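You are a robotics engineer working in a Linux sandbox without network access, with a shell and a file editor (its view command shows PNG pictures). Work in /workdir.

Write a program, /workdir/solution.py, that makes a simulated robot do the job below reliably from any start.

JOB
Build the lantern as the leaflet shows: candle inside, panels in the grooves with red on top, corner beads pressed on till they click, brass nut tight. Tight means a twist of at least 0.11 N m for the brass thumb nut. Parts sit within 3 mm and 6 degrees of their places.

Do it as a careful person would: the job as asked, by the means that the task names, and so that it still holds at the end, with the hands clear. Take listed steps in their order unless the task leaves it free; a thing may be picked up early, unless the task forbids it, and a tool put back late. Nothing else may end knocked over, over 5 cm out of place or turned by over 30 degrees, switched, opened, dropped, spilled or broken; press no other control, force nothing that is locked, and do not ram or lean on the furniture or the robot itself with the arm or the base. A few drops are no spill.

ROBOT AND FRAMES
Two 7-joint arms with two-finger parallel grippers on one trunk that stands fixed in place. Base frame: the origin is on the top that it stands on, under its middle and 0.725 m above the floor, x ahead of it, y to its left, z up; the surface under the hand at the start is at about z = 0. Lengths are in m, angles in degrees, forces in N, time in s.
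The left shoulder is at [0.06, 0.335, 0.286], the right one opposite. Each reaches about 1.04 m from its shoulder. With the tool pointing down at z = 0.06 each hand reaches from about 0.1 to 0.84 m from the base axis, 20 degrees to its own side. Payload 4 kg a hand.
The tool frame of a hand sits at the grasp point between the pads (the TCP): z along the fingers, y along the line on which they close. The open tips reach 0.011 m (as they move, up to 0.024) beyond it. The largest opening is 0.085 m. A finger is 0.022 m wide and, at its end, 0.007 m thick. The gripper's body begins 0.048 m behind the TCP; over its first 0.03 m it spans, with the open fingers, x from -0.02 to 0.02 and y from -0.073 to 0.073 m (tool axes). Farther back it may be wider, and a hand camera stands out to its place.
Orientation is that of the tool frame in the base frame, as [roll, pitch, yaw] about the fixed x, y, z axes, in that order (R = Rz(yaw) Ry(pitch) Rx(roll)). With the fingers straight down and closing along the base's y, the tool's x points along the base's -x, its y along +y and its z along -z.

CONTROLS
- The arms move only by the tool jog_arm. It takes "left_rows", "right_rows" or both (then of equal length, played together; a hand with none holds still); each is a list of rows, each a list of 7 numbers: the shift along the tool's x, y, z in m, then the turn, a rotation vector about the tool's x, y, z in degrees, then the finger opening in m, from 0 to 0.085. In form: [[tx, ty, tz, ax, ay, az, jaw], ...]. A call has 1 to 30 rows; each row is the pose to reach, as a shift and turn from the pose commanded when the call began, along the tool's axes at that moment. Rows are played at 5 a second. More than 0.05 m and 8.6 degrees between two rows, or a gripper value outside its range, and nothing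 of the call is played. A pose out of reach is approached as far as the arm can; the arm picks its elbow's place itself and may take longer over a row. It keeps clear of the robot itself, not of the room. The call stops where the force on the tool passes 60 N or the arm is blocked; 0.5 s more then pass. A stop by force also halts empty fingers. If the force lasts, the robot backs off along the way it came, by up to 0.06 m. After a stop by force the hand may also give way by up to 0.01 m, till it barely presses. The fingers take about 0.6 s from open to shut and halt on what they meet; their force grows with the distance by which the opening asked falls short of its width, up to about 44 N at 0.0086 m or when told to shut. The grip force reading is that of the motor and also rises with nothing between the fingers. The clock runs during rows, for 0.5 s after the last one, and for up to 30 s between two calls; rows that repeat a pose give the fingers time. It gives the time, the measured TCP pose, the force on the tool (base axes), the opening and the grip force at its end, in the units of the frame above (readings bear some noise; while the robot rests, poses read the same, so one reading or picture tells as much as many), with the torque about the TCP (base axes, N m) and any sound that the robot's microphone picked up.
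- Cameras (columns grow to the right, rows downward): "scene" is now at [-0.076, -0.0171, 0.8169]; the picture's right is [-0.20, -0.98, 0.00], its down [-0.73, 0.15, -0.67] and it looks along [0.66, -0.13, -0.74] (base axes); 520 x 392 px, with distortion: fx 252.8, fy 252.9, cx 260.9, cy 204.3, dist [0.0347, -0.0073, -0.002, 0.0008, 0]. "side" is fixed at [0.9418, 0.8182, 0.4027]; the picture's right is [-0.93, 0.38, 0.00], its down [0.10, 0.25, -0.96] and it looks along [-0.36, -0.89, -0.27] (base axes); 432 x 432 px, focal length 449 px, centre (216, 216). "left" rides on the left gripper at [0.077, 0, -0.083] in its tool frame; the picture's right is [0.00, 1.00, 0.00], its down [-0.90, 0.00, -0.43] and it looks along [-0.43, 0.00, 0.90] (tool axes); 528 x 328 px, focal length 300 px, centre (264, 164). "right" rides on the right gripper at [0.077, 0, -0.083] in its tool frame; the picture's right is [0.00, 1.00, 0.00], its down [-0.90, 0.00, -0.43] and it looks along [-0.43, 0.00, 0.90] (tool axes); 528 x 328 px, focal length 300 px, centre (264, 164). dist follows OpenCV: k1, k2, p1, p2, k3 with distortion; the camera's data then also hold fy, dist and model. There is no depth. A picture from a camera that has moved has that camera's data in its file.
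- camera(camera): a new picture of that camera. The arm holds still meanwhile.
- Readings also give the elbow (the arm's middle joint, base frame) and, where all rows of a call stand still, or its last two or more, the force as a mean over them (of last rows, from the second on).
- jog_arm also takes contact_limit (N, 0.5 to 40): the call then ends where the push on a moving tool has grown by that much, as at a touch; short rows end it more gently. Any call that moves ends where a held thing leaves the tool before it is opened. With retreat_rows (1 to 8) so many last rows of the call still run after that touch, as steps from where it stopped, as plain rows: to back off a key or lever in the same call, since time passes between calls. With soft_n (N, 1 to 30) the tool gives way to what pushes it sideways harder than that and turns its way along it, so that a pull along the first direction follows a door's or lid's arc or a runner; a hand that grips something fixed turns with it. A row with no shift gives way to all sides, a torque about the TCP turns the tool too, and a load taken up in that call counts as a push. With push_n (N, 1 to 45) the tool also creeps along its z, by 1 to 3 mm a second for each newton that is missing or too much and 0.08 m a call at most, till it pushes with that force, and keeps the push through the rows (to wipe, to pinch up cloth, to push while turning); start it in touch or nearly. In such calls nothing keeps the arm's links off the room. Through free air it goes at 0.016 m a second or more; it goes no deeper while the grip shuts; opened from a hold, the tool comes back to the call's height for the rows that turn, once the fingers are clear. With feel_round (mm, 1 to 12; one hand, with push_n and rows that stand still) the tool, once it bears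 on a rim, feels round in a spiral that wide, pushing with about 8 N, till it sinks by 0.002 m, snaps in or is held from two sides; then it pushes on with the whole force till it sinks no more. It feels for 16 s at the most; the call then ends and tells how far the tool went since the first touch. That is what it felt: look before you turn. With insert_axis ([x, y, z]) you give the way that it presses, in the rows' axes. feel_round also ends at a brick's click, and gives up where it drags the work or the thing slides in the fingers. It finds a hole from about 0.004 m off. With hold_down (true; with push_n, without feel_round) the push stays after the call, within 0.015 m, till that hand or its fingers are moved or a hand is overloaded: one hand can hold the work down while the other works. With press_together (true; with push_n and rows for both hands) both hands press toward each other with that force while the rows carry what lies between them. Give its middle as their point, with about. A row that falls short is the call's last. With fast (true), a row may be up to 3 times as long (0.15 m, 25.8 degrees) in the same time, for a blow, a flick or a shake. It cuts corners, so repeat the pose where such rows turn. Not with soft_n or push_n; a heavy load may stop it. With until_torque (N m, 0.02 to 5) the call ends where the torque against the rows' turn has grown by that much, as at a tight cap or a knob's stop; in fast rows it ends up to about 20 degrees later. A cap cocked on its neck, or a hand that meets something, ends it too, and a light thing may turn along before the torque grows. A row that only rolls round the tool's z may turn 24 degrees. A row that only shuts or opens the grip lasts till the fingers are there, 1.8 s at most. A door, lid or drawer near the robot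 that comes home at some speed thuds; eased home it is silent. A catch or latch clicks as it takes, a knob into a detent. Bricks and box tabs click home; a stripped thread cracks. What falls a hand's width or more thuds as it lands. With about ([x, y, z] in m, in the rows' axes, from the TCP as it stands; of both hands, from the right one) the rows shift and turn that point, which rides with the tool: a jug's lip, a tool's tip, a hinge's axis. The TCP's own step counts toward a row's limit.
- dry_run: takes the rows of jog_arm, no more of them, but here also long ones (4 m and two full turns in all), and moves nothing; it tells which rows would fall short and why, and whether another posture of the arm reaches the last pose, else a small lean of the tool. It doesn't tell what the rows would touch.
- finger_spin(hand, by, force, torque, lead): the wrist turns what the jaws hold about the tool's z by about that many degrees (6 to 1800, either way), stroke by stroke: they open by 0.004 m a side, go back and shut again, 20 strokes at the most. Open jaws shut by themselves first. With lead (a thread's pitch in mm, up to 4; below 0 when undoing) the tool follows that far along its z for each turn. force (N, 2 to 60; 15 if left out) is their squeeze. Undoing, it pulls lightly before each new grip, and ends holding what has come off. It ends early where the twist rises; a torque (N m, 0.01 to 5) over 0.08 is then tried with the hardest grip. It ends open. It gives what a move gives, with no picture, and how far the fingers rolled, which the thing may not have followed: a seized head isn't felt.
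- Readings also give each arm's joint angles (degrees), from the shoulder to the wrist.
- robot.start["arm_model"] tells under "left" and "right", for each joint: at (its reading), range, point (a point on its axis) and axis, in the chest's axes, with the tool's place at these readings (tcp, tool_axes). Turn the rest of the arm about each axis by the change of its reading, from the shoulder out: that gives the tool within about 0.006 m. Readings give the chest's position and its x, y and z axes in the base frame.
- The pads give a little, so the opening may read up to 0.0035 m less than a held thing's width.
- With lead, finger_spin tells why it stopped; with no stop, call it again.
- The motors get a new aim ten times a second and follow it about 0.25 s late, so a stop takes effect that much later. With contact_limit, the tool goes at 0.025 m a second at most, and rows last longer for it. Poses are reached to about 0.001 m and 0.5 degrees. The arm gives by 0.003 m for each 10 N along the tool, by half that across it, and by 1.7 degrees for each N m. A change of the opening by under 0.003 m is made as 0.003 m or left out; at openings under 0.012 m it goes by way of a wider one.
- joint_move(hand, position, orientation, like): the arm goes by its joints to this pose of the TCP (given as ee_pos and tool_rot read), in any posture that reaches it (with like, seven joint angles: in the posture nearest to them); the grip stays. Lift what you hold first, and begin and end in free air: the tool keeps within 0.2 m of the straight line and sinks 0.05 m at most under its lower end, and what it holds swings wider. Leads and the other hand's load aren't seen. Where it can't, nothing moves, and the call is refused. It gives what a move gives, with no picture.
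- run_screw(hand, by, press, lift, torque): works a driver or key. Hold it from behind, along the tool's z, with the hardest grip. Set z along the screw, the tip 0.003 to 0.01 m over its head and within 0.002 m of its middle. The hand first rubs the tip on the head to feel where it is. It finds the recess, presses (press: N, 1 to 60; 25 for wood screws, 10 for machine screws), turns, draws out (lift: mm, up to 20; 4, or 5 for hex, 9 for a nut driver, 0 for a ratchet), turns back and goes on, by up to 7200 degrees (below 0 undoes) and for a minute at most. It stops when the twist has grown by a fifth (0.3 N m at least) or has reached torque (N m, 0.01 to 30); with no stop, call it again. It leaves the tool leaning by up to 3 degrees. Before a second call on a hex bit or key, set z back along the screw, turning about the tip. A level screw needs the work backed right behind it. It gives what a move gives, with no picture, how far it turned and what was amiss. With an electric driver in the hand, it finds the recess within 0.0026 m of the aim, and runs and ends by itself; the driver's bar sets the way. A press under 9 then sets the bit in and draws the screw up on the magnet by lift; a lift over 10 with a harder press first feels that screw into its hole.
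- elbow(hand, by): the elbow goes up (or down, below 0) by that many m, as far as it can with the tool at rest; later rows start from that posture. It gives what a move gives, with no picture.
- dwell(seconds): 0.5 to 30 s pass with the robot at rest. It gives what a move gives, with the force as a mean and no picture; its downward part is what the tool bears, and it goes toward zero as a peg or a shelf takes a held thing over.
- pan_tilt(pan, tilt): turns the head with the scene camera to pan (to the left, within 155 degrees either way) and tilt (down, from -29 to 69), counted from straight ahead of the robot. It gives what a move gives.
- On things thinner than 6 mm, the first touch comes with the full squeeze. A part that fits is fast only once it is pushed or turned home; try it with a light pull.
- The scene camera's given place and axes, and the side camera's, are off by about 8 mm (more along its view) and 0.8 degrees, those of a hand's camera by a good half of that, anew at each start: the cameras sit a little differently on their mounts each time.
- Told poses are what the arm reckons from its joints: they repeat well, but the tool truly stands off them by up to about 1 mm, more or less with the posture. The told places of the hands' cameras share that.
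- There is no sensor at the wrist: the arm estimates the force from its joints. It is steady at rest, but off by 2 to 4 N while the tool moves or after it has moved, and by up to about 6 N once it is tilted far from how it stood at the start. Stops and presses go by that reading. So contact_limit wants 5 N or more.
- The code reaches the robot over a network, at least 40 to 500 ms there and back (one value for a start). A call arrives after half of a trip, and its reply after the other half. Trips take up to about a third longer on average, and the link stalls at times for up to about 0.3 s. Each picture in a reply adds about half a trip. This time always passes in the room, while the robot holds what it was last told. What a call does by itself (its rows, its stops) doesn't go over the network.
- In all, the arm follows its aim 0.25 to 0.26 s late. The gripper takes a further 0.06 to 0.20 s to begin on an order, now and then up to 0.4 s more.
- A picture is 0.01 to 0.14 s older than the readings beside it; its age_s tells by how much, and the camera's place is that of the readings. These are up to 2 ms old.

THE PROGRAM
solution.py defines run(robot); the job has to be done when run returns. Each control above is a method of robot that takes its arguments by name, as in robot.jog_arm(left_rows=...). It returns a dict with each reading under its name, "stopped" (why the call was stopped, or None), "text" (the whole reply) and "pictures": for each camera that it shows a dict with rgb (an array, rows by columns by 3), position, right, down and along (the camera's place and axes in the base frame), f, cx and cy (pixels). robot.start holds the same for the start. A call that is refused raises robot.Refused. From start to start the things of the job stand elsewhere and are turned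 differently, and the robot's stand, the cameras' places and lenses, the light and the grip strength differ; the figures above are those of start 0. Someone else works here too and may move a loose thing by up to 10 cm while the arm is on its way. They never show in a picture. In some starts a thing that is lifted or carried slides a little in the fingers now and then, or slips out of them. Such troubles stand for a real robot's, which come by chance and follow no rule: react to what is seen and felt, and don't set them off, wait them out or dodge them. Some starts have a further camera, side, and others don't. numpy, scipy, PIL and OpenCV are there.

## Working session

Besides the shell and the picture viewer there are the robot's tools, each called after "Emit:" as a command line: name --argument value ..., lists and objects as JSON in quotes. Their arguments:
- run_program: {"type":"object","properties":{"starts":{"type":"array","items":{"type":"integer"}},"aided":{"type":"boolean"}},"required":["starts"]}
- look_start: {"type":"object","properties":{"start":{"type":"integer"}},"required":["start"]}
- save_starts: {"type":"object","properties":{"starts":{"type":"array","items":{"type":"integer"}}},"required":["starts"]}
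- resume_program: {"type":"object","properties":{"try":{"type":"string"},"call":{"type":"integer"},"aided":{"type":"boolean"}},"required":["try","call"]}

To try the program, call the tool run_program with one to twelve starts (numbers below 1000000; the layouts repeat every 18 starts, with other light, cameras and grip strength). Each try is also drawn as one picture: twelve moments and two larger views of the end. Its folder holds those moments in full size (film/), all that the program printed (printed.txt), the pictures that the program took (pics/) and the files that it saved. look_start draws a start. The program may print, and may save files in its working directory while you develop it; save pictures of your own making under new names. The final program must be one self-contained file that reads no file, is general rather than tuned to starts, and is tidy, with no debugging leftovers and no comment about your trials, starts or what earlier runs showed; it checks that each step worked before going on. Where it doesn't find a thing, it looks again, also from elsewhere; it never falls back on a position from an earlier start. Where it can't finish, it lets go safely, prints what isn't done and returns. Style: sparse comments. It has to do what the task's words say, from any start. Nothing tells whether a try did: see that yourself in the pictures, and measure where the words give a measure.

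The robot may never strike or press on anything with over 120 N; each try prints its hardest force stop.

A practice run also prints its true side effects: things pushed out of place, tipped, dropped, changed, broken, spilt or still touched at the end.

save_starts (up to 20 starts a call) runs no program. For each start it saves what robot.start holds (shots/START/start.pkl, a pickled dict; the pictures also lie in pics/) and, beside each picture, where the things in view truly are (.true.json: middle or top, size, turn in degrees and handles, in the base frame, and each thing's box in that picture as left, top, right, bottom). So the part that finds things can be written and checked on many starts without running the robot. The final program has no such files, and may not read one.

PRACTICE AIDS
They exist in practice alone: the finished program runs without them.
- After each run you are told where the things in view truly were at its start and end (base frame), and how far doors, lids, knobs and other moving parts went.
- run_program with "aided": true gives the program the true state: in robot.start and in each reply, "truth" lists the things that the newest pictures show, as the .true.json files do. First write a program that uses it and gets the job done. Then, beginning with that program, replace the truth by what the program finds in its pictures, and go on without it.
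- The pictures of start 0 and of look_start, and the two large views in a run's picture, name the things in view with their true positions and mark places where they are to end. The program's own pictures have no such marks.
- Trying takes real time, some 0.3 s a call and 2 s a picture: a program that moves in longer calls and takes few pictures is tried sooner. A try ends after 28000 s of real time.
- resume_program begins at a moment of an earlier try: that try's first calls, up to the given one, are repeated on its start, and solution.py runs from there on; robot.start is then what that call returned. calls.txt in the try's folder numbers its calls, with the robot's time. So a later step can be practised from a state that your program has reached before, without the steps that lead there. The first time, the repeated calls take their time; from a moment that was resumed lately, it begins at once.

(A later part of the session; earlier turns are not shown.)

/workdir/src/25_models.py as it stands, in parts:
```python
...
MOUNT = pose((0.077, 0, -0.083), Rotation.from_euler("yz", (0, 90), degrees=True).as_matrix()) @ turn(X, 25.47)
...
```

```bash
cd /workdir; ls -la . src dev; cat src/10_geom.py src/20_shape.py
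```

```text
.:
total 60
drwxr-xr-x 10 agent agent  4096 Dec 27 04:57 .
drwxr-xr-x 22 root  root   4096 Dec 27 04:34 ..
drwxr-xr-x  2 agent agent  4096 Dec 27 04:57 __pycache__
drwxr-xr-x  2 agent agent  4096 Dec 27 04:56 dev
drwxr-xr-x  2 agent agent  4096 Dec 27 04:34 pics
drwxr-xr-x  8 agent agent  4096 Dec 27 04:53 runs
drwxr-xr-x 20 agent agent  4096 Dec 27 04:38 shots
-rw-r--r--  1 agent agent 18533 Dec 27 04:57 solution.py
drwxr-xr-x  2 agent agent  4096 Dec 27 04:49 src
drwxr-xr-x  3 agent agent  4096 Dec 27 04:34 start0
drwxr-xr-x  2 agent agent  4096 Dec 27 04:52 v

dev:
total 68
drwxr-xr-x  2 agent agent 4096 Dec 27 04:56 .
drwxr-xr-x 10 agent agent 4096 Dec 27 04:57 ..
-rw-r--r--  1 agent agent 1683 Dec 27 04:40 base0.py
-rwxr-xr-x  1 agent agent  170 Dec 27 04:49 build.sh
-rw-r--r--  1 agent agent 1390 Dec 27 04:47 cal1.py
-rw-r--r--  1 agent agent  639 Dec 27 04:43 camvar.py
-rw-r--r--  1 agent agent  508 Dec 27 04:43 camvar2.py
-rw-r--r--  1 agent agent 1109 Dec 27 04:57 dbg.py
-rw-r--r--  1 agent agent  596 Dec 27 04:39 lst.py
-rw-r--r--  1 agent agent 1370 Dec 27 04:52 m1.py
-rw-r--r--  1 agent agent 2033 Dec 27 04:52 m2.py
-rw-r--r--  1 agent agent  107 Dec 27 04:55 m3.py
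-rw-r--r--  1 agent agent  995 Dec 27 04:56 m4.py
-rw-r--r--  1 agent agent  725 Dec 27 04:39 mont.py
-rw-r--r--  1 agent agent  457 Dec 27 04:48 mount0.pkl
-rw-r--r--  1 agent agent 2742 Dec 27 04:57 tools.py
-rw-r--r--  1 agent agent  312 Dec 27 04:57 x1.py

src:
total 32
drwxr-xr-x  2 agent agent 4096 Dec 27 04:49 .
drwxr-xr-x 10 agent agent 4096 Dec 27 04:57 ..
-rw-r--r--  1 agent agent 1800 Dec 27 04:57 10_geom.py
-rw-r--r--  1 agent agent 2305 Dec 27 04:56 20_shape.py
-rw-r--r--  1 agent agent 3122 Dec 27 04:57 25_models.py
-rw-r--r--  1 agent agent 6801 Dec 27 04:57 30_view.py
-rw-r--r--  1 agent agent 3096 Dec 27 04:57 40_hand.py
"""Builds the festive lantern in the leaflet's order, guided by the two hand cameras."""
import functools

import cv2
import numpy as np
from scipy.spatial import ConvexHull
from scipy.spatial.transform import Rotation

MM = 0.001
X, Y, Z = np.eye(3)


# ---------------------------------------------------------------- poses

def unit(v):
    return v / np.maximum(np.linalg.norm(v, axis=-1, keepdims=True), 1e-12)


def pose(p=(0, 0, 0), R=np.eye(3)):
    T = np.eye(4)
    T[:3, :3], T[:3, 3] = R, p
    return T


def shift(x=0.0, y=0.0, z=0.0):
    return pose((x, y, z))


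def turn(axis, degrees):
    return pose(R=Rotation.from_rotvec(np.radians(degrees) * np.asarray(axis, float)).as_matrix())


def nudge(x):
    return pose(x[:3], cv2.Rodrigues(np.array(x[3:6], float))[0])


def inv(T):
    return pose(-T[:3, :3].T @ T[:3, 3], T[:3, :3].T)


def apply(T, points):
    return np.asarray(points) @ T[:3, :3].T + T[:3, 3]


def rotvec(T):
    return Rotation.from_matrix(T[:3, :3]).as_rotvec(degrees=True)


def wrap(angle, period=360.0):
    return (angle + period / 2) % period - period / 2


def yaw_of(T):
    return np.degrees(np.arctan2(T[1, 0] - T[0, 1], T[0, 0] + T[1, 1]))


def tilt_of(T):
    return np.degrees(np.arccos(np.clip(T[2, 2], -1, 1)))


def flat(p, yaw=0.0):
    return pose(p) @ turn(Z, yaw)


def tipped(axis):
    """The shortest turn from upright to this axis."""
    side = np.cross(Z, axis)
    return turn(unit(side) if side.any() else X, np.degrees(np.arccos(np.clip(axis[2], -1, 1))))


def gap(a, b):
    return np.linalg.norm(a[:3, 3] - b[:3, 3])


FLIP = turn(Y, 180)


def down(p, yaw=0.0, lean=0.0):
    """Tool pointing down; at yaw 0 the fingers close along y and the camera is on the robot's side."""
    return flat(p, yaw) @ FLIP @ turn(Y, lean)


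# ---------------------------------------------------------------- shapes

def box(x, y, z):
    spans = [s if np.ndim(s) else (-s / 2, s / 2) for s in (x, y, z)]
    return np.array([(a, b, c) for a in spans[0] for b in spans[1] for c in spans[2]]) * MM


def lathe(profile, sides=24):
    a = np.arange(sides) * 2 * np.pi / sides
    return np.vstack([np.c_[r * np.cos(a), r * np.sin(a), np.full(sides, z)] for r, z in profile]) * MM


def square(side, z, x=0.0, y=0.0):
    return np.array([(x + a * side / 2, y + b * side / 2, z) for a, b in ((1, 1), (-1, 1), (-1, -1), (1, -1))]) * MM


class Shape:
    """Convex solids plus outlines drawn on faces (anticlockwise); `blind` solids only hide things."""

    def __init__(self, solids, loops=(), blind=(), crease=50, tone=None):
        self.tone = tone
        self.points = np.vstack([*solids, *blind, *loops])
        self.planes = [np.unique(ConvexHull(s).equations.round(7), axis=0) for s in [*solids, *blind]]
        edges = []
        for solid in solids:
            hull = ConvexHull(solid)
            for i, others in enumerate(hull.neighbors):
                for k, j in enumerate(others):
                    n1, n2 = hull.equations[[i, j], :3]
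                    if j > i and n1 @ n2 < 0.9999:
                        a, b = solid[np.delete(hull.simplices[i], k)]
                        edges.append([*a, *b, *n1, *n2, n1 @ n2 < np.cos(np.radians(crease))])
        for loop in loops:
            n = unit(np.cross(loop[1] - loop[0], loop[2] - loop[1]))
            edges += [[*a, *b, *n, *n, True] for a, b in zip(loop, np.roll(loop, -1, 0))]
        edges = np.array(edges, float).reshape(-1, 13)
        self.a, self.b, self.n1, self.n2 = (edges[:, k:k + 3] for k in (0, 3, 6, 9))
        self.sharp = edges[:, 12] > 0

    def hides(self, eye, points, slack=0.25 * MM):
        hidden = np.zeros(len(points), bool)
        for planes in self.planes:
            start = planes[:, :3] @ eye + planes[:, 3] + slack
            rate = (points - eye) @ planes[:, :3].T
            t = -start / np.where(np.abs(rate) < 1e-12, 1e-12, rate)
            enter = np.where(rate < 0, t, 0).max(1)
            leave = np.where(rate >= 0, t, 1).min(1)
            hidden |= np.maximum(enter, 0) < np.minimum(leave, 1)
        return hidden
```

```bash
cd /workdir; cat src/25_models.py src/30_view.py src/40_hand.py
```

```text
CORNERS = [(52, 52), (52, -52), (-52, -52), (-52, 52)]


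class Kind:
    """A part of the kit. Its origin is the middle of the face it stands on; sizes are in mm.

    grip: how far above the origin the fingertips end; sides: how many ways round it fits, 0 if round."""

    def __init__(self, name, shape, width=0, grip=0, sides=0, middle=0):
        self.name, self.shape, self.sides = name, shape, sides
        self.width, self.grip, self.middle = width * MM, grip * MM, middle * MM


def post_shape():
    ribs = [np.vstack([box((2 * a, 9 * a), (2 * b, 9 * b), (0, 106)), box((3.5 * a, 9 * a), (3.5 * b, 9 * b), (106, 110))])
            for a in (1, -1) for b in (1, -1)]
    return Shape([*ribs, lathe([(3, 110), (3, 129), (1.7, 132)], 12), box(7.7, 7.7, (-12, 0))],
                 blind=[box(17, 17, (0, 106)), box(10, 10, (0, 110))])


BASE = Kind("base", Shape(
    [box(136, 136, (-16, 0))],
    [*(square(8.3, 0, *c) for c in CORNERS), lathe([(19.4, 8.4)], 32), lathe([(23.7, 8.4)], 32)],
    [lathe([(23.5, 0), (23.5, 8.2)])]), sides=4)
CANDLE = Kind("candle", Shape(
    [lathe([(18.75, 0), (18.75, 41.5)], 32), lathe([(3, 41.5), (4.5, 48.5), (0.8, 61)], 12)]),
    width=37.5, grip=16, middle=21)
POST = Kind("post", post_shape(), width=18, grip=77, sides=4, middle=55)
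PANEL = Kind("panel", Shape([box(93, 3, (0, 108))]), width=3, grip=76, sides=2, middle=54)
FRAME = Kind("top frame", Shape(
    [box(136, 136, (0, 10)), box(22, 22, (10, 30)), lathe([(3, 30), (3, 59.5), (2, 61)], 12)],
    [*(square(8.5, 10, *c) for c in CORNERS), *(square(26, 10, a * 22 / 52, b * 22 / 52) for a, b in CORNERS)]),
    width=22, grip=13, sides=4, middle=10)
BEAD = Kind("bead", Shape(
    [lathe([(8, 0), (9.9, 4), (9.9, 15), (4.8, 20)])], [lathe([(3.8, 0)], 12)[::-1]], crease=180, tone=(1, -1, -0.6)),
    width=20, grip=2.5, middle=10)
ROOF = Kind("roof", Shape(
    [np.vstack([square(84.6, 0), square(84.6, 3.5), square(30, 23)]), box(30, 30, (23, 40))], [square(7.6, 40)]),
    width=30, grip=25.5, sides=4, middle=15)
NUT = Kind("nut", Shape(
    [lathe([(13.1, 0), (13.1, 15.5)]), lathe([(12, 15.5), (12, 18), (2, 29)])], [lathe([(3.8, 0)], 12)[::-1]],
    crease=180), width=26.4, grip=2.5, middle=11)

MOUNT = pose((0.077, 0, -0.083), Rotation.from_euler("yz", (0, 90), degrees=True).as_matrix()) @ turn(X, 25.47)


def tip(opening):
    """How far the fingertips reach beyond the TCP."""
    return np.sqrt(0.0571 ** 2 - (opening / 2 - 0.0054) ** 2) - 0.0330


def finger_solids(opening):
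    y, z = opening / MM / 2, tip(opening) / MM
    side = [box(22.5, (y, y + 7), (z - 38, z)),
            np.vstack([box(16, (y, y + 13), (z - 8, z - 6)), box(18, (y, y + 15), (z - 42, z - 40))]),
            box(28, (y, y + 26), (z - 54, z - 39)),
            np.vstack([box(38, (y, y + 14), (z - 62, z - 46)), box(38, (4, 22), (-70, -50))]),
            np.vstack([box(16, (y + 14, y + 28), (z - 52, z - 42)), box(16, (45, 66 + y / 5), (-75, -60))])]
    return side + [s * (1, -1, 1) for s in side]


@functools.lru_cache(None)
def fingers(opening_mm):
    return Shape([], blind=finger_solids(opening_mm * MM))


# ---------------------------------------------------------------- pictures and model fitting

class View:
    def __init__(self, picture, hand):
        self.rgb = np.ascontiguousarray(picture["rgb"])
        self.img = cv2.GaussianBlur(self.rgb.astype(np.float32), (0, 0), 0.6)
        self.f, self.centre = picture["f"], np.array([picture["cx"], picture["cy"]]) - 0.5
        self.size = np.array(self.rgb.shape[1::-1])
        self.hand, self.opening = hand, hand.opening
        told = pose(picture["position"], np.c_[picture["right"], picture["down"], picture["along"]])
        u, _, vt = np.linalg.svd(told[:3, :3])
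        told[:3, :3] = u @ vt
        self.told = told @ inv(MOUNT)

    @property
    def tool(self):
        return pose(self.hand.offset) @ self.told

    @property
    def cam(self):
        return self.tool @ self.hand.mount

    def pixels(self, local):
        return local[..., :2] / np.maximum(local[..., 2:], 1e-4) * self.f + self.centre

    def project(self, points):
        return self.pixels(apply(inv(self.cam), points))

    def rays(self, uv):
        uv = np.asarray(uv, float)
        return np.concatenate([(uv - self.centre) / self.f, np.ones_like(uv[..., :1])], -1) @ self.cam[:3, :3].T

    def at_height(self, uv, z):
        rays, eye = self.rays(uv), self.cam[:3, 3]
        return eye + rays * (z - eye[2]) / np.minimum(rays[..., 2:], -1e-3)

    def inside(self, uv, margin=0):
        return np.all((uv >= margin) & (uv <= self.size - 1 - margin), -1)

    def colours(self, uv):
        at = np.asarray(uv, np.float32).reshape(len(uv), -1, 2)
        if not len(at):
            return np.zeros((*uv.shape[:-1], 3))
        return cv2.remap(self.img, at, None, cv2.INTER_LINEAR,
                         borderMode=cv2.BORDER_REPLICATE).reshape(*uv.shape[:-1], 3)

    def hidden(self, points, others=()):
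        """Which world points lie outside the picture, behind the fingers or behind other things."""
        hidden = ~self.inside(self.project(points), 3)
        for shape, T in [(fingers(round(self.opening / MM)), self.tool), *others]:
            back = inv(T)
            hidden |= shape.hides(apply(back, self.cam[:3, 3]), apply(back, points), -0.5 * MM)
        return hidden


def outline(view, shape, T, others=(), spacing=4.0):
    """Visible points on a shape's edges (its own frame), their outward normals in the picture,
    and whether each is on the silhouette."""
    local = inv(view.cam) @ T
    eye = inv(local)[:3, 3]
    sight = unit(eye - shape.a)
    f1, f2 = (sight * shape.n1).sum(1), (sight * shape.n2).sum(1)
    rim = (f1 > 0) != (f2 > 0)
    use = np.flatnonzero(rim | (shape.sharp & (np.minimum(f1, f2) > 0.12)))
    ua, ub = (view.pixels(apply(local, e[use])) for e in (shape.a, shape.b))
    length = np.minimum(np.linalg.norm(ub - ua, axis=1), 600)
    count = np.where(length > 1.0, np.maximum(length // spacing - 1, 1), 0).astype(int)
    row = np.repeat(np.arange(len(use)), count)
    part = (np.arange(len(row)) - np.repeat(np.cumsum(count) - count, count) + 1) / (count[row] + 1)
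    edge = use[row]
    points = shape.a[edge] + part[:, None] * (shape.b[edge] - shape.a[edge])
    normals = unit((ub - ua)[row]) @ np.array([[0, 1], [-1, 0]])
    out = view.pixels(apply(local, points + MM * unit(shape.n1 + shape.n2)[edge])) - view.pixels(apply(local, points))
    normals *= np.where((out * normals).sum(1) < 0, -1, 1)[:, None]
    seen = ~shape.hides(eye, points) & ~view.hidden(apply(T, points), others)
    return points[seen], normals[seen], rim[edge][seen]


def edge_profiles(view, shape, uv, normals, rim, steps):
    """Edge strength along each normal. A shape's tone is the colour direction in which it stands out."""
    along = normals @ np.array([[0, 1], [-1, 0]])
    span = np.r_[steps[0] - 1, steps[0] - 0.5, steps, steps[-1] + 0.5, steps[-1] + 1]
    line = uv[:, None] + span[None, :, None] * normals[:, None]
    colour = sum(view.colours(line + k * along[:, None]) for k in (-1.0, 0, 1.0)) / 3
    change = colour[:, :-4] - colour[:, 4:]
    strength = np.linalg.norm(change, axis=2)
    if shape.tone is not None:
        strength[rim] = np.maximum(change[rim] @ unit(np.array(shape.tone, float)), 0)
    return strength


def find_edges(view, shape, uv, normals, rim, reach):
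    steps = np.arange(-reach - 0.5, reach + 0.6, 0.5)
    g = edge_profiles(view, shape, uv, normals, rim, steps)
    left, mid, right = g[:, :-2], g[:, 1:-1], g[:, 2:]
    score = np.where((mid >= left) & (mid > right), np.sqrt(mid), 0) * np.exp(-0.7 * (steps[1:-1] / reach) ** 2)
    best, rows = score.argmax(1), np.arange(len(g))
    a, b, c = left[rows, best], mid[rows, best], right[rows, best]
    offset = steps[1:-1][best] + 0.25 * np.clip((a - c) / np.minimum(a - 2 * b + c, -1e-6), -1, 1)
    return offset, np.where(score[rows, best] > 0, np.clip((b - 5) / 15, 0, 1), 0)


class Fit:
    """Fits parameters so that modelled edges meet those in the pictures.

    `scene(x)` lists (view, shape, pose, things that may hide it); `spread` is the prior of x."""

    def __init__(self, scene, spread, reaches=(8, 5, 3, 2, 2), x=None):
        spread = np.array(spread, float)
        self.x = np.zeros(len(spread)) if x is None else np.array(x, float)
        for reach in reaches:
            marks = [self.measure(*term, reach) for term in scene(self.x)]
            trust = np.concatenate([m[3] for m in marks])

            def misses(x):
                return np.concatenate([((view.project(apply(T, m[0])) - m[2]) * m[1]).sum(1)
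                                       for (view, _, T, _), m in zip(scene(x), marks)])

            miss = misses(self.x)
            J = np.array([misses(self.x + 1e-3 * d) - miss for d in np.diag(spread)]).T * 1e3
            step, left = np.zeros(len(spread)), miss
            for scale in (reach, reach / 2, reach / 3, reach / 4):
                weight = 0.5 * trust / (1 + (left / scale) ** 2) ** 2
                H = J.T @ (J * weight[:, None]) + np.eye(len(spread))
                step = -np.linalg.solve(H, J.T @ (weight * miss) + self.x / spread)
                left = miss + J @ step
            self.x = self.x + step * spread
        hit = trust * np.exp(-0.5 * (left / 0.9) ** 2)
        self.hits = np.split(hit, np.cumsum([len(m[3]) for m in marks])[:-1])
        self.count, self.quality = len(hit), hit.sum() / max(len(hit), 8)
        self.error = np.sqrt(np.diag(np.linalg.inv(H))) * spread
        self.left = left

    @staticmethod
    def measure(view, shape, T, others, reach):
        points, normals, rim = outline(view, shape, T, others)
        uv = view.project(apply(T, points))
        offset, trust = find_edges(view, shape, uv, normals, rim, reach)
        return points, normals, uv + offset[:, None] * normals, trust


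# ---------------------------------------------------------------- hands

class Trouble(Exception):
    """A step went wrong."""


class Hand:
    def __init__(self, robot, side):
        self.robot, self.side = robot, side
        self.sign = 1 if side == "left" else -1
        self.mount, self.offset = MOUNT.copy(), np.zeros(3)
        self.read(robot.start)
        self.aim, self.jaw = self.at.copy(), 0.085
        self.offsets = []

    def read(self, reply):
        get = lambda name: reply[f"{self.side}_{name}"]
        self.reply = reply
        self.at = pose(get("ee_pos"), Rotation.from_euler("xyz", get("tool_rot"), degrees=True).as_matrix())
        self.force, self.opening = np.array(get("contact_force")), get("opening")
        self.joints = np.array(get("joint angles"))

    def look(self):
        view = View(self.robot.camera(camera=self.side)["pictures"][self.side], self)
        if len(self.offsets) < 8:
            self.offsets.append(self.at[:3, 3] - view.told[:3, 3])
            self.offset = np.mean(self.offsets, 0)
        return view

    def heading(self, T):
        """The tool's yaw, counted the way round that the wrist allows."""
        middle = np.degrees(np.arctan2(T[1, 3] - self.sign * 0.335, T[0, 3] - 0.06)) + self.sign * 172
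        return middle + wrap(yaw_of(T @ FLIP) - middle)

    def path(self, start, end, step):
        yaws = self.heading(start), self.heading(end)
        if abs(yaws[1] - yaws[0]) > 345:
            yaws = yaws[0], yaws[0] + wrap(yaws[1] - yaws[0])
        leans = [rotvec(turn(Z, -yaw) @ T @ FLIP) for yaw, T in zip(yaws, (start, end))]
        swing = np.hypot(yaws[1] - yaws[0], np.linalg.norm(leans[1] - leans[0]))
        count = int(np.ceil(max(gap(start, end) / step, swing / 7.8, 1)))
        mix = lambda a, b, s: a + (b - a) * s
        return [flat(mix(start[:3, 3], end[:3, 3], s), mix(*yaws, s)) @ nudge([0, 0, 0, *np.radians(mix(*leans, s))])
                @ FLIP for s in np.arange(1, count + 1) / count]

    def play(self, poses, jaw, **options):
        rows = [[*map(float, (inv(self.aim) @ T)[:3, 3]), *map(float, rotvec(inv(self.aim) @ T)), float(jaw)]
                for T in poses]
        self.read(self.robot.jog_arm(**{self.side + "_rows": rows}, **options))
        self.jaw, stopped = jaw, self.reply["stopped"]
        self.aim = self.at.copy() if stopped else poses[-1]
        return stopped

    def move(self, *targets, jaw=None, step=0.045, rest=0, **options):
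        """Goes through the targets in straight lines; returns why it stopped early, if it did."""
        poses = [self.aim]
        for target in targets or [self.aim]:
            poses += self.path(poses[-1], target, step)
        poses = poses[1:] + [poses[-1]] * rest
        while poses:
            count = next((k for k, T in enumerate(poses[:30]) if np.linalg.norm(rotvec(inv(self.aim) @ T)) > 170), 30)
            stopped = self.play(poses[:count], self.jaw if jaw is None else jaw, **options)
            if stopped:
                return stopped
            poses = poses[count:]
        return None
```

```bash
cd /workdir; cat dev/build.sh dev/dbg.py dev/tools.py dev/x1.py dev/cal1.py dev/lst.py dev/mont.py dev/m1.py
```

```text
#!/bin/bash
# build.sh main.py [nodebug]
cd /workdir; cat src/[1-8]*.py $1 > solution.py; [ -z "$2" ] && cat dev/dbg.py >> solution.py; python3 -m py_compile solution.py

import pickle as _pk
LOG=[]
def _brief(r,side):
    known=('t:','left_','right_','chest','head','left joints','right joints')
    extra=[l for l in r['text'].split('\n') if not l.startswith(known)]
    return f"t{r['t']} {side[0]} at {np.round(np.array(r[side+'_ee_pos'])*1e3,1).tolist()} {r[side+'_tool_rot']} F{r[side+'_contact_force']} T{r[side+'_wrist_torque']} o{r[side+'_opening']*1e3:.1f} g{r[side+'_grasp_force']} j{np.round(r[side+'_joint angles']).astype(int).tolist()} {extra or ''}"
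_play=Hand.play
def _p(self,poses,jaw,**k):
    s=_play(self,poses,jaw,**k); print('  .',_brief(self.reply,self.side),'err',np.round((self.at[:3,3]-poses[-1][:3,3])*1e3,1).tolist(),k or ''); return s
Hand.play=_p
_look=Hand.look
def _l(self,*a,**k):
    v=_look(self,*a,**k)
    LOG.append(dict(side=self.side,rgb=v.rgb,told=v.told,offset=self.offset.copy(),opening=v.opening,f=v.f,centre=v.centre,mount=self.mount.copy(),t=self.reply['t'],at=self.at.copy()))
    print('  . view',len(LOG)-1)
    return v
Hand.look=_l
_run=run
def run(robot):
    try: _run(robot)
    finally: _pk.dump(LOG,open('log.pkl','wb'))
import sys,glob,pickle,os
sys.path.insert(0,'/workdir/dev')
from mont import mont
for _f in sorted(glob.glob('/workdir/src/[1-8]*.py')): exec(compile(open(_f).read(),_f,'exec'))
np.set_printoptions(precision=2,suppress=True,linewidth=200)
class FH:
    def __init__(s): s.offset=np.zeros(3); s.mount=MOUNT.copy(); s.opening=0.085
def load_old(f):
    H={'left':FH(),'right':FH()}; log=pickle.load(open(f,'rb')); V=[]
    for h in H:
        d=[e['o'][h+'_ee_pos']-View(e['cam'],H[h]).tool[:3,3] for e in log if e['side']==h]
        if d: H[h].offset=np.mean(d,0)
    for e in log:
        h=H[e['side']]; h.opening=e['o'][e['side']+'_opening']; v=View(e['cam'],h); v.tag=e['tag']; v.side=e['side']; V.append(v)
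    return H,V
def draw(view,terms,s=3,crop=None,pad=25,col=(0,255,0)):
    im=cv2.resize(view.rgb[:,:,::-1],None,fx=s,fy=s,interpolation=cv2.INTER_CUBIC); U=[]
    for t in terms:
        sh,T=t[:2]
        P,N,rim=outline(view,sh,T,t[2] if len(t)>2 else (),spacing=3); uv=view.project(apply(T,P)); U.append(uv)
        for q in uv: cv2.circle(im,tuple(np.round(((q+.5)*s-.5)*16).astype(int)),14,col,-1,cv2.LINE_AA,4)
    if crop=='auto':
        U=np.vstack(U); crop=(*np.maximum(U.min(0)-pad,0).astype(int),*(U.max(0)+pad).astype(int)) if len(U) else None
    if crop is not None: im=im[crop[1]*s:crop[3]*s,crop[0]*s:crop[2]*s]
    return np.ascontiguousarray(im)
def scan(make,p,terms,keys,step=0.3,reach=2,rounds=3):
    """coordinate fit of shape parameters; terms(shape)->[(view,shape,T,others)]"""
    def cost(q):
        sh=make(q); c=[];w=[]
        for v,s,T,o in terms(sh):
            P,N,rim=outline(v,s,T,o,spacing=2); uv=v.project(apply(T,P))
            off,tr=find_edges(v,s,uv,N,rim,reach); c.append(tr*np.exp(-.5*(off/.8)**2))
        c=np.concatenate(c); return c.mean()
    for r in range(rounds):
        for k in keys:
            ds=np.array([-2,-1,0,1,2])*step; cs=[cost({**p,k:p[k]+d}) for d in ds]
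            a=np.polyfit(ds,cs,2); d=np.clip(-a[1]/2/a[0],ds[0],ds[-1]) if a[0]<0 else ds[np.argmax(cs)]
            p[k]=round(float(p[k]+d),2)
    return cost(p)
def load(run):
    f=run if run.endswith('.pkl') else glob.glob(f'/workdir/runs/{run}*/log.pkl')[0]
    log=pickle.load(open(f,'rb')); H={'left':FH(),'right':FH()}; V=[]
    for e in log:
        v=View.__new__(View); v.rgb=e['rgb']; v.img=cv2.GaussianBlur(v.rgb.astype(np.float32),(0,0),0.6); v.f=e['f']; v.centre=e['centre']; v.size=np.array(v.rgb.shape[1::-1])
        v.hand=H[e['side']]; v.hand.mount=e['mount']; v.opening=e['opening']; v.told=e['told'] if 'told' in e else e['tool']; v.hand.offset=e.get('offset',np.zeros(3)); v.side=e['side']; v.t=e['t']; v.e=e; V.append(v)
    return H,V
def bgr(v): return v.rgb[:,:,::-1].copy()
def run(robot):
    L,R=Hand(robot,'left'),Hand(robot,'right')
    L.move(down((0.45,0.48,0.33),90))
    for y in (-0.42,-0.2,0.02):
        R.move(down((0.56,y,0.31),-180,20)); R.look()
    R.move(down((0.52,-0.48,0.33),-180))
    for y in (0.46,0.26,0.06):
        L.move(down((0.56,y,0.31),180,20)); L.look()
from tools import *
H,V=load_old('runs/005_start0/log.pkl')
bp=dict(side=136,h=14,pitch=52,hole=8.5,ri=19,ro=23,rh=8)
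def mk(p):
    c=[(a*p['pitch'],b*p['pitch']) for a in(1,-1) for b in(1,-1)]
    return Shape([box(p['side'],p['side'],(-p['h'],0))],[square(p['hole'],0,*q) for q in c]+[lathe([(p['ri'],p['rh'])],32),lathe([(p['ro'],p['rh'])],32)])
res={}
for rep in range(3):
  for h in ('right','left'):
    vs=[v for v in V if v.side==h and v.tag=='base'][-10:]; hand=H[h]; sh=mk(bp)
    def scene(x):
        hand.mount=MOUNT@nudge(x[:6]); T=flat([.55+x[6],-.04+x[7],.023+x[8]],np.degrees(x[9]))
        return [(v,sh,T,()) for v in vs]
    f=Fit(scene,[.005]*3+[.015]*3+[.01,.01,.01,.05],(16,12,8,5,3,2,2) if rep==0 else (3,2,2),x=res.get(h,(None,))[0])
    T=scene(f.x)[0][2]; res[h]=(f.x,T,vs)
    print(h,hand.offset*1e3,f.x*1e3,f.error*1e3,f.quality,np.array([q.mean() for q in f.hits]))
  print(scan(mk,bp,lambda s:[(v,s,res[h][1],()) for h in res for v in res[h][2]],bp.keys(),0.5 if rep==0 else .25,3,2),bp)
for h in res:
    for v in res[h][2]:
        T=res[h][1]; f=Fit(lambda x:[(v,mk(bp),pose(x[:3])@T@turn(Z,np.degrees(x[3])),())],[.003]*3+[.02],(3,2,2)); print(h,f.x*1e3,round(f.quality,2))
pickle.dump({h:H[h].mount for h in H},open('dev/mount0.pkl','wb'))
mont([draw(v,[(mk(bp),res[h][1]),(pads(v.opening),v.tool)],2) for h in res for v in res[h][2][:1]],2,'v/a.png')
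import json,glob,pickle,sys
for s in range(18):
    th={}
    for f in glob.glob(f'shots/{s}/pics/*.true.json'):
        for t in json.load(open(f))['things']:
            th[(t['name'],tuple(t['centre']))]=t
    st=pickle.load(open(f'shots/{s}/start.pkl','rb'))
    print('== start',s,list(st['pictures']),st['left_ee_pos'],st['right_ee_pos'],st['head pan, tilt'])
    for k in sorted(th):
        t=th[k]
        print('   ',t['name'],t['centre'],t['size'],t['yaw'],t['tilt'],t['foot_top_z'],{a:b for a,b in t.items() if a not in('name','centre','size','yaw','tilt','foot_top_z','box')} or '')
import sys,cv2,numpy as np
def mont(files,cols,out,scale=1,labels=None,crop=None):
    ims=[]
    for i,f in enumerate(files):
        im=cv2.imread(f) if isinstance(f,str) else f
        if crop: im=im[crop[1]:crop[3],crop[0]:crop[2]]
        im=cv2.resize(im,None,fx=scale,fy=scale,interpolation=cv2.INTER_CUBIC if scale>1 else cv2.INTER_AREA)
        cv2.putText(im,str(labels[i]) if labels else str(i),(5,18),0,0.6,(0,255,255),2)
        ims.append(im)
    h=max(i.shape[0] for i in ims);w=max(i.shape[1] for i in ims)
    rows=-(-len(ims)//cols)
    M=np.zeros((rows*h,cols*w,3),np.uint8)
    for i,im in enumerate(ims):
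        M[i//cols*h:i//cols*h+im.shape[0],i%cols*w:i%cols*w+im.shape[1]]=im
    cv2.imwrite(out,M)
from tools import *
H,V=load('006')
M=pickle.load(open('dev/mount0.pkl','rb'))
for h in H: H[h].mount=M[h]
def onplane(v,uv,axis,val):
    r=v.rays(np.array(uv,float)); e=v.cam[:3,3]; return (e+r*(val-e[axis])/r[...,axis:axis+1])
def ortho(v,axis,val,a,ra,b,rb,res=0.2,grid=10):
    A,B=np.meshgrid(np.arange(*ra,res),np.arange(*rb,res)[::-1]); P=np.zeros((*A.shape,3)); P[...,axis]=val; P[...,a]=A; P[...,b]=B
    uv=v.project(P*1e-3).astype(np.float32); im=cv2.remap(bgr(v),uv,None,cv2.INTER_CUBIC)
    im=np.clip((im/255.)**0.7*255,0,255).astype(np.uint8)
    for g in range(int(np.ceil(ra[0]/grid))*grid,int(ra[1]),grid):
        x=int((g-ra[0])/res); im[::6,x]=(0,255,0); cv2.putText(im,str(g),(x+1,im.shape[0]-4),0,.4,(255,255,0))
    for g in range(int(np.ceil(rb[0]/grid))*grid,int(rb[1]),grid):
        y=min(int((rb[1]-g)/res),im.shape[0]-1); im[y,::6]=(0,255,0); cv2.putText(im,str(g),(1,y-2),0,.4,(255,255,0))
    return im
if __name__=='__main__':
    mont([ortho(V[26],1,47,0,(530,570),2,(160,200),0.08,5),ortho(V[26],1,215,0,(615,655),2,(120,160),0.08,5),ortho(V[22],1,57,0,(655,711),2,(0,76),0.15,10)],3,'v/a.png')
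    mont([ortho(V[25],1,50,0,(470,660),2,(240,480),0.33,20),ortho(V[24],1,50,0,(460,640),2,(240,480),0.33,20)],2,'v/b.png')
    mont([bgr(V[21])[190:328,220:310],bgr(V[13])[80:218,220:310],bgr(V[19])[190:328,220:310]],3,'v/c.png',scale=5)
```

```bash
cd /workdir; sed -i 's/^MOUNT = .*/MOUNT = pose((0.077, 0, -0.083)) @ turn(Z, 90) @ turn(X, -25.47)/' src/25_models.py; cd dev; python3 -c "
from tools import *
print(MOUNT)"; cd ..; dev/build.sh dev/x1.py; sed -i 's/^Hand.play=_p$//' solution.py; ls runs; cat shots/0/pics/000_right.true.json | head -c 1500
```

```text
[[ 0.   -0.9  -0.43  0.08]
 [ 1.    0.    0.    0.  ]
 [ 0.   -0.43  0.9  -0.08]
 [ 0.    0.    0.    1.  ]]
002_start1
003_start0
004_start0
005_start0
006_start0
007_start0
{"time_s": 0.0, "things": [{"name": "battery candle", "centre": [0.683, 0.057, 0.04], "size": [0.038, 0.038, 0.061], "yaw": -102.0, "tilt": 0, "foot_top_z": [0.009, 0.07], "box": [468, 225, 515, 265]}, {"name": "grooved post", "centre": [0.635, 0.155, 0.083], "size": [0.018, 0.018, 0.144], "yaw": 90.0, "tilt": 0, "foot_top_z": [0.011, 0.155]}, {"name": "grooved post", "centre": [0.635, 0.215, 0.083], "size": [0.018, 0.018, 0.144], "yaw": 90.0, "tilt": 0, "foot_top_z": [0.011, 0.155]}, {"name": "grooved post", "centre": [0.635, 0.275, 0.083], "size": [0.018, 0.018, 0.144], "yaw": 90.0, "tilt": 0, "foot_top_z": [0.011, 0.155]}, {"name": "grooved post", "centre": [0.635, 0.335, 0.083], "size": [0.018, 0.018, 0.144], "yaw": 90.0, "tilt": 0, "foot_top_z": [0.011, 0.155]}, {"name": "red and blue panel", "centre": [0.495, 0.164, 0.063], "size": [0.093, 0.003, 0.108], "yaw": 180.0, "tilt": 1, "foot_top_z": [0.009, 0.117]}, {"name": "red and blue panel", "centre": [0.495, 0.22, 0.063], "size": [0.093, 0.003, 0.108], "yaw": 180.0, "tilt": 1, "foot_top_z":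 [0.009, 0.117]}, {"name": "red and blue panel", "centre": [0.495, 0.276, 0.063], "size": [0.093, 0.003, 0.108], "yaw": 180.0, "tilt": 1, "foot_top_z": [0.009, 0.117]}, {"name": "red and blue panel", "centre": [0.495, 0.332, 0.063], "size": [0.093, 0.003, 0.108], "yaw": 180.0, "tilt": 1, "foot_top_z": [0.009, 0.117]}, {"name": "top frame", "centre": [0.49, -0.22, 0.04], "size": [0.136, 0.136, 0.061], "yaw": 90.0, "tilt": 0, "foot_top_z
```

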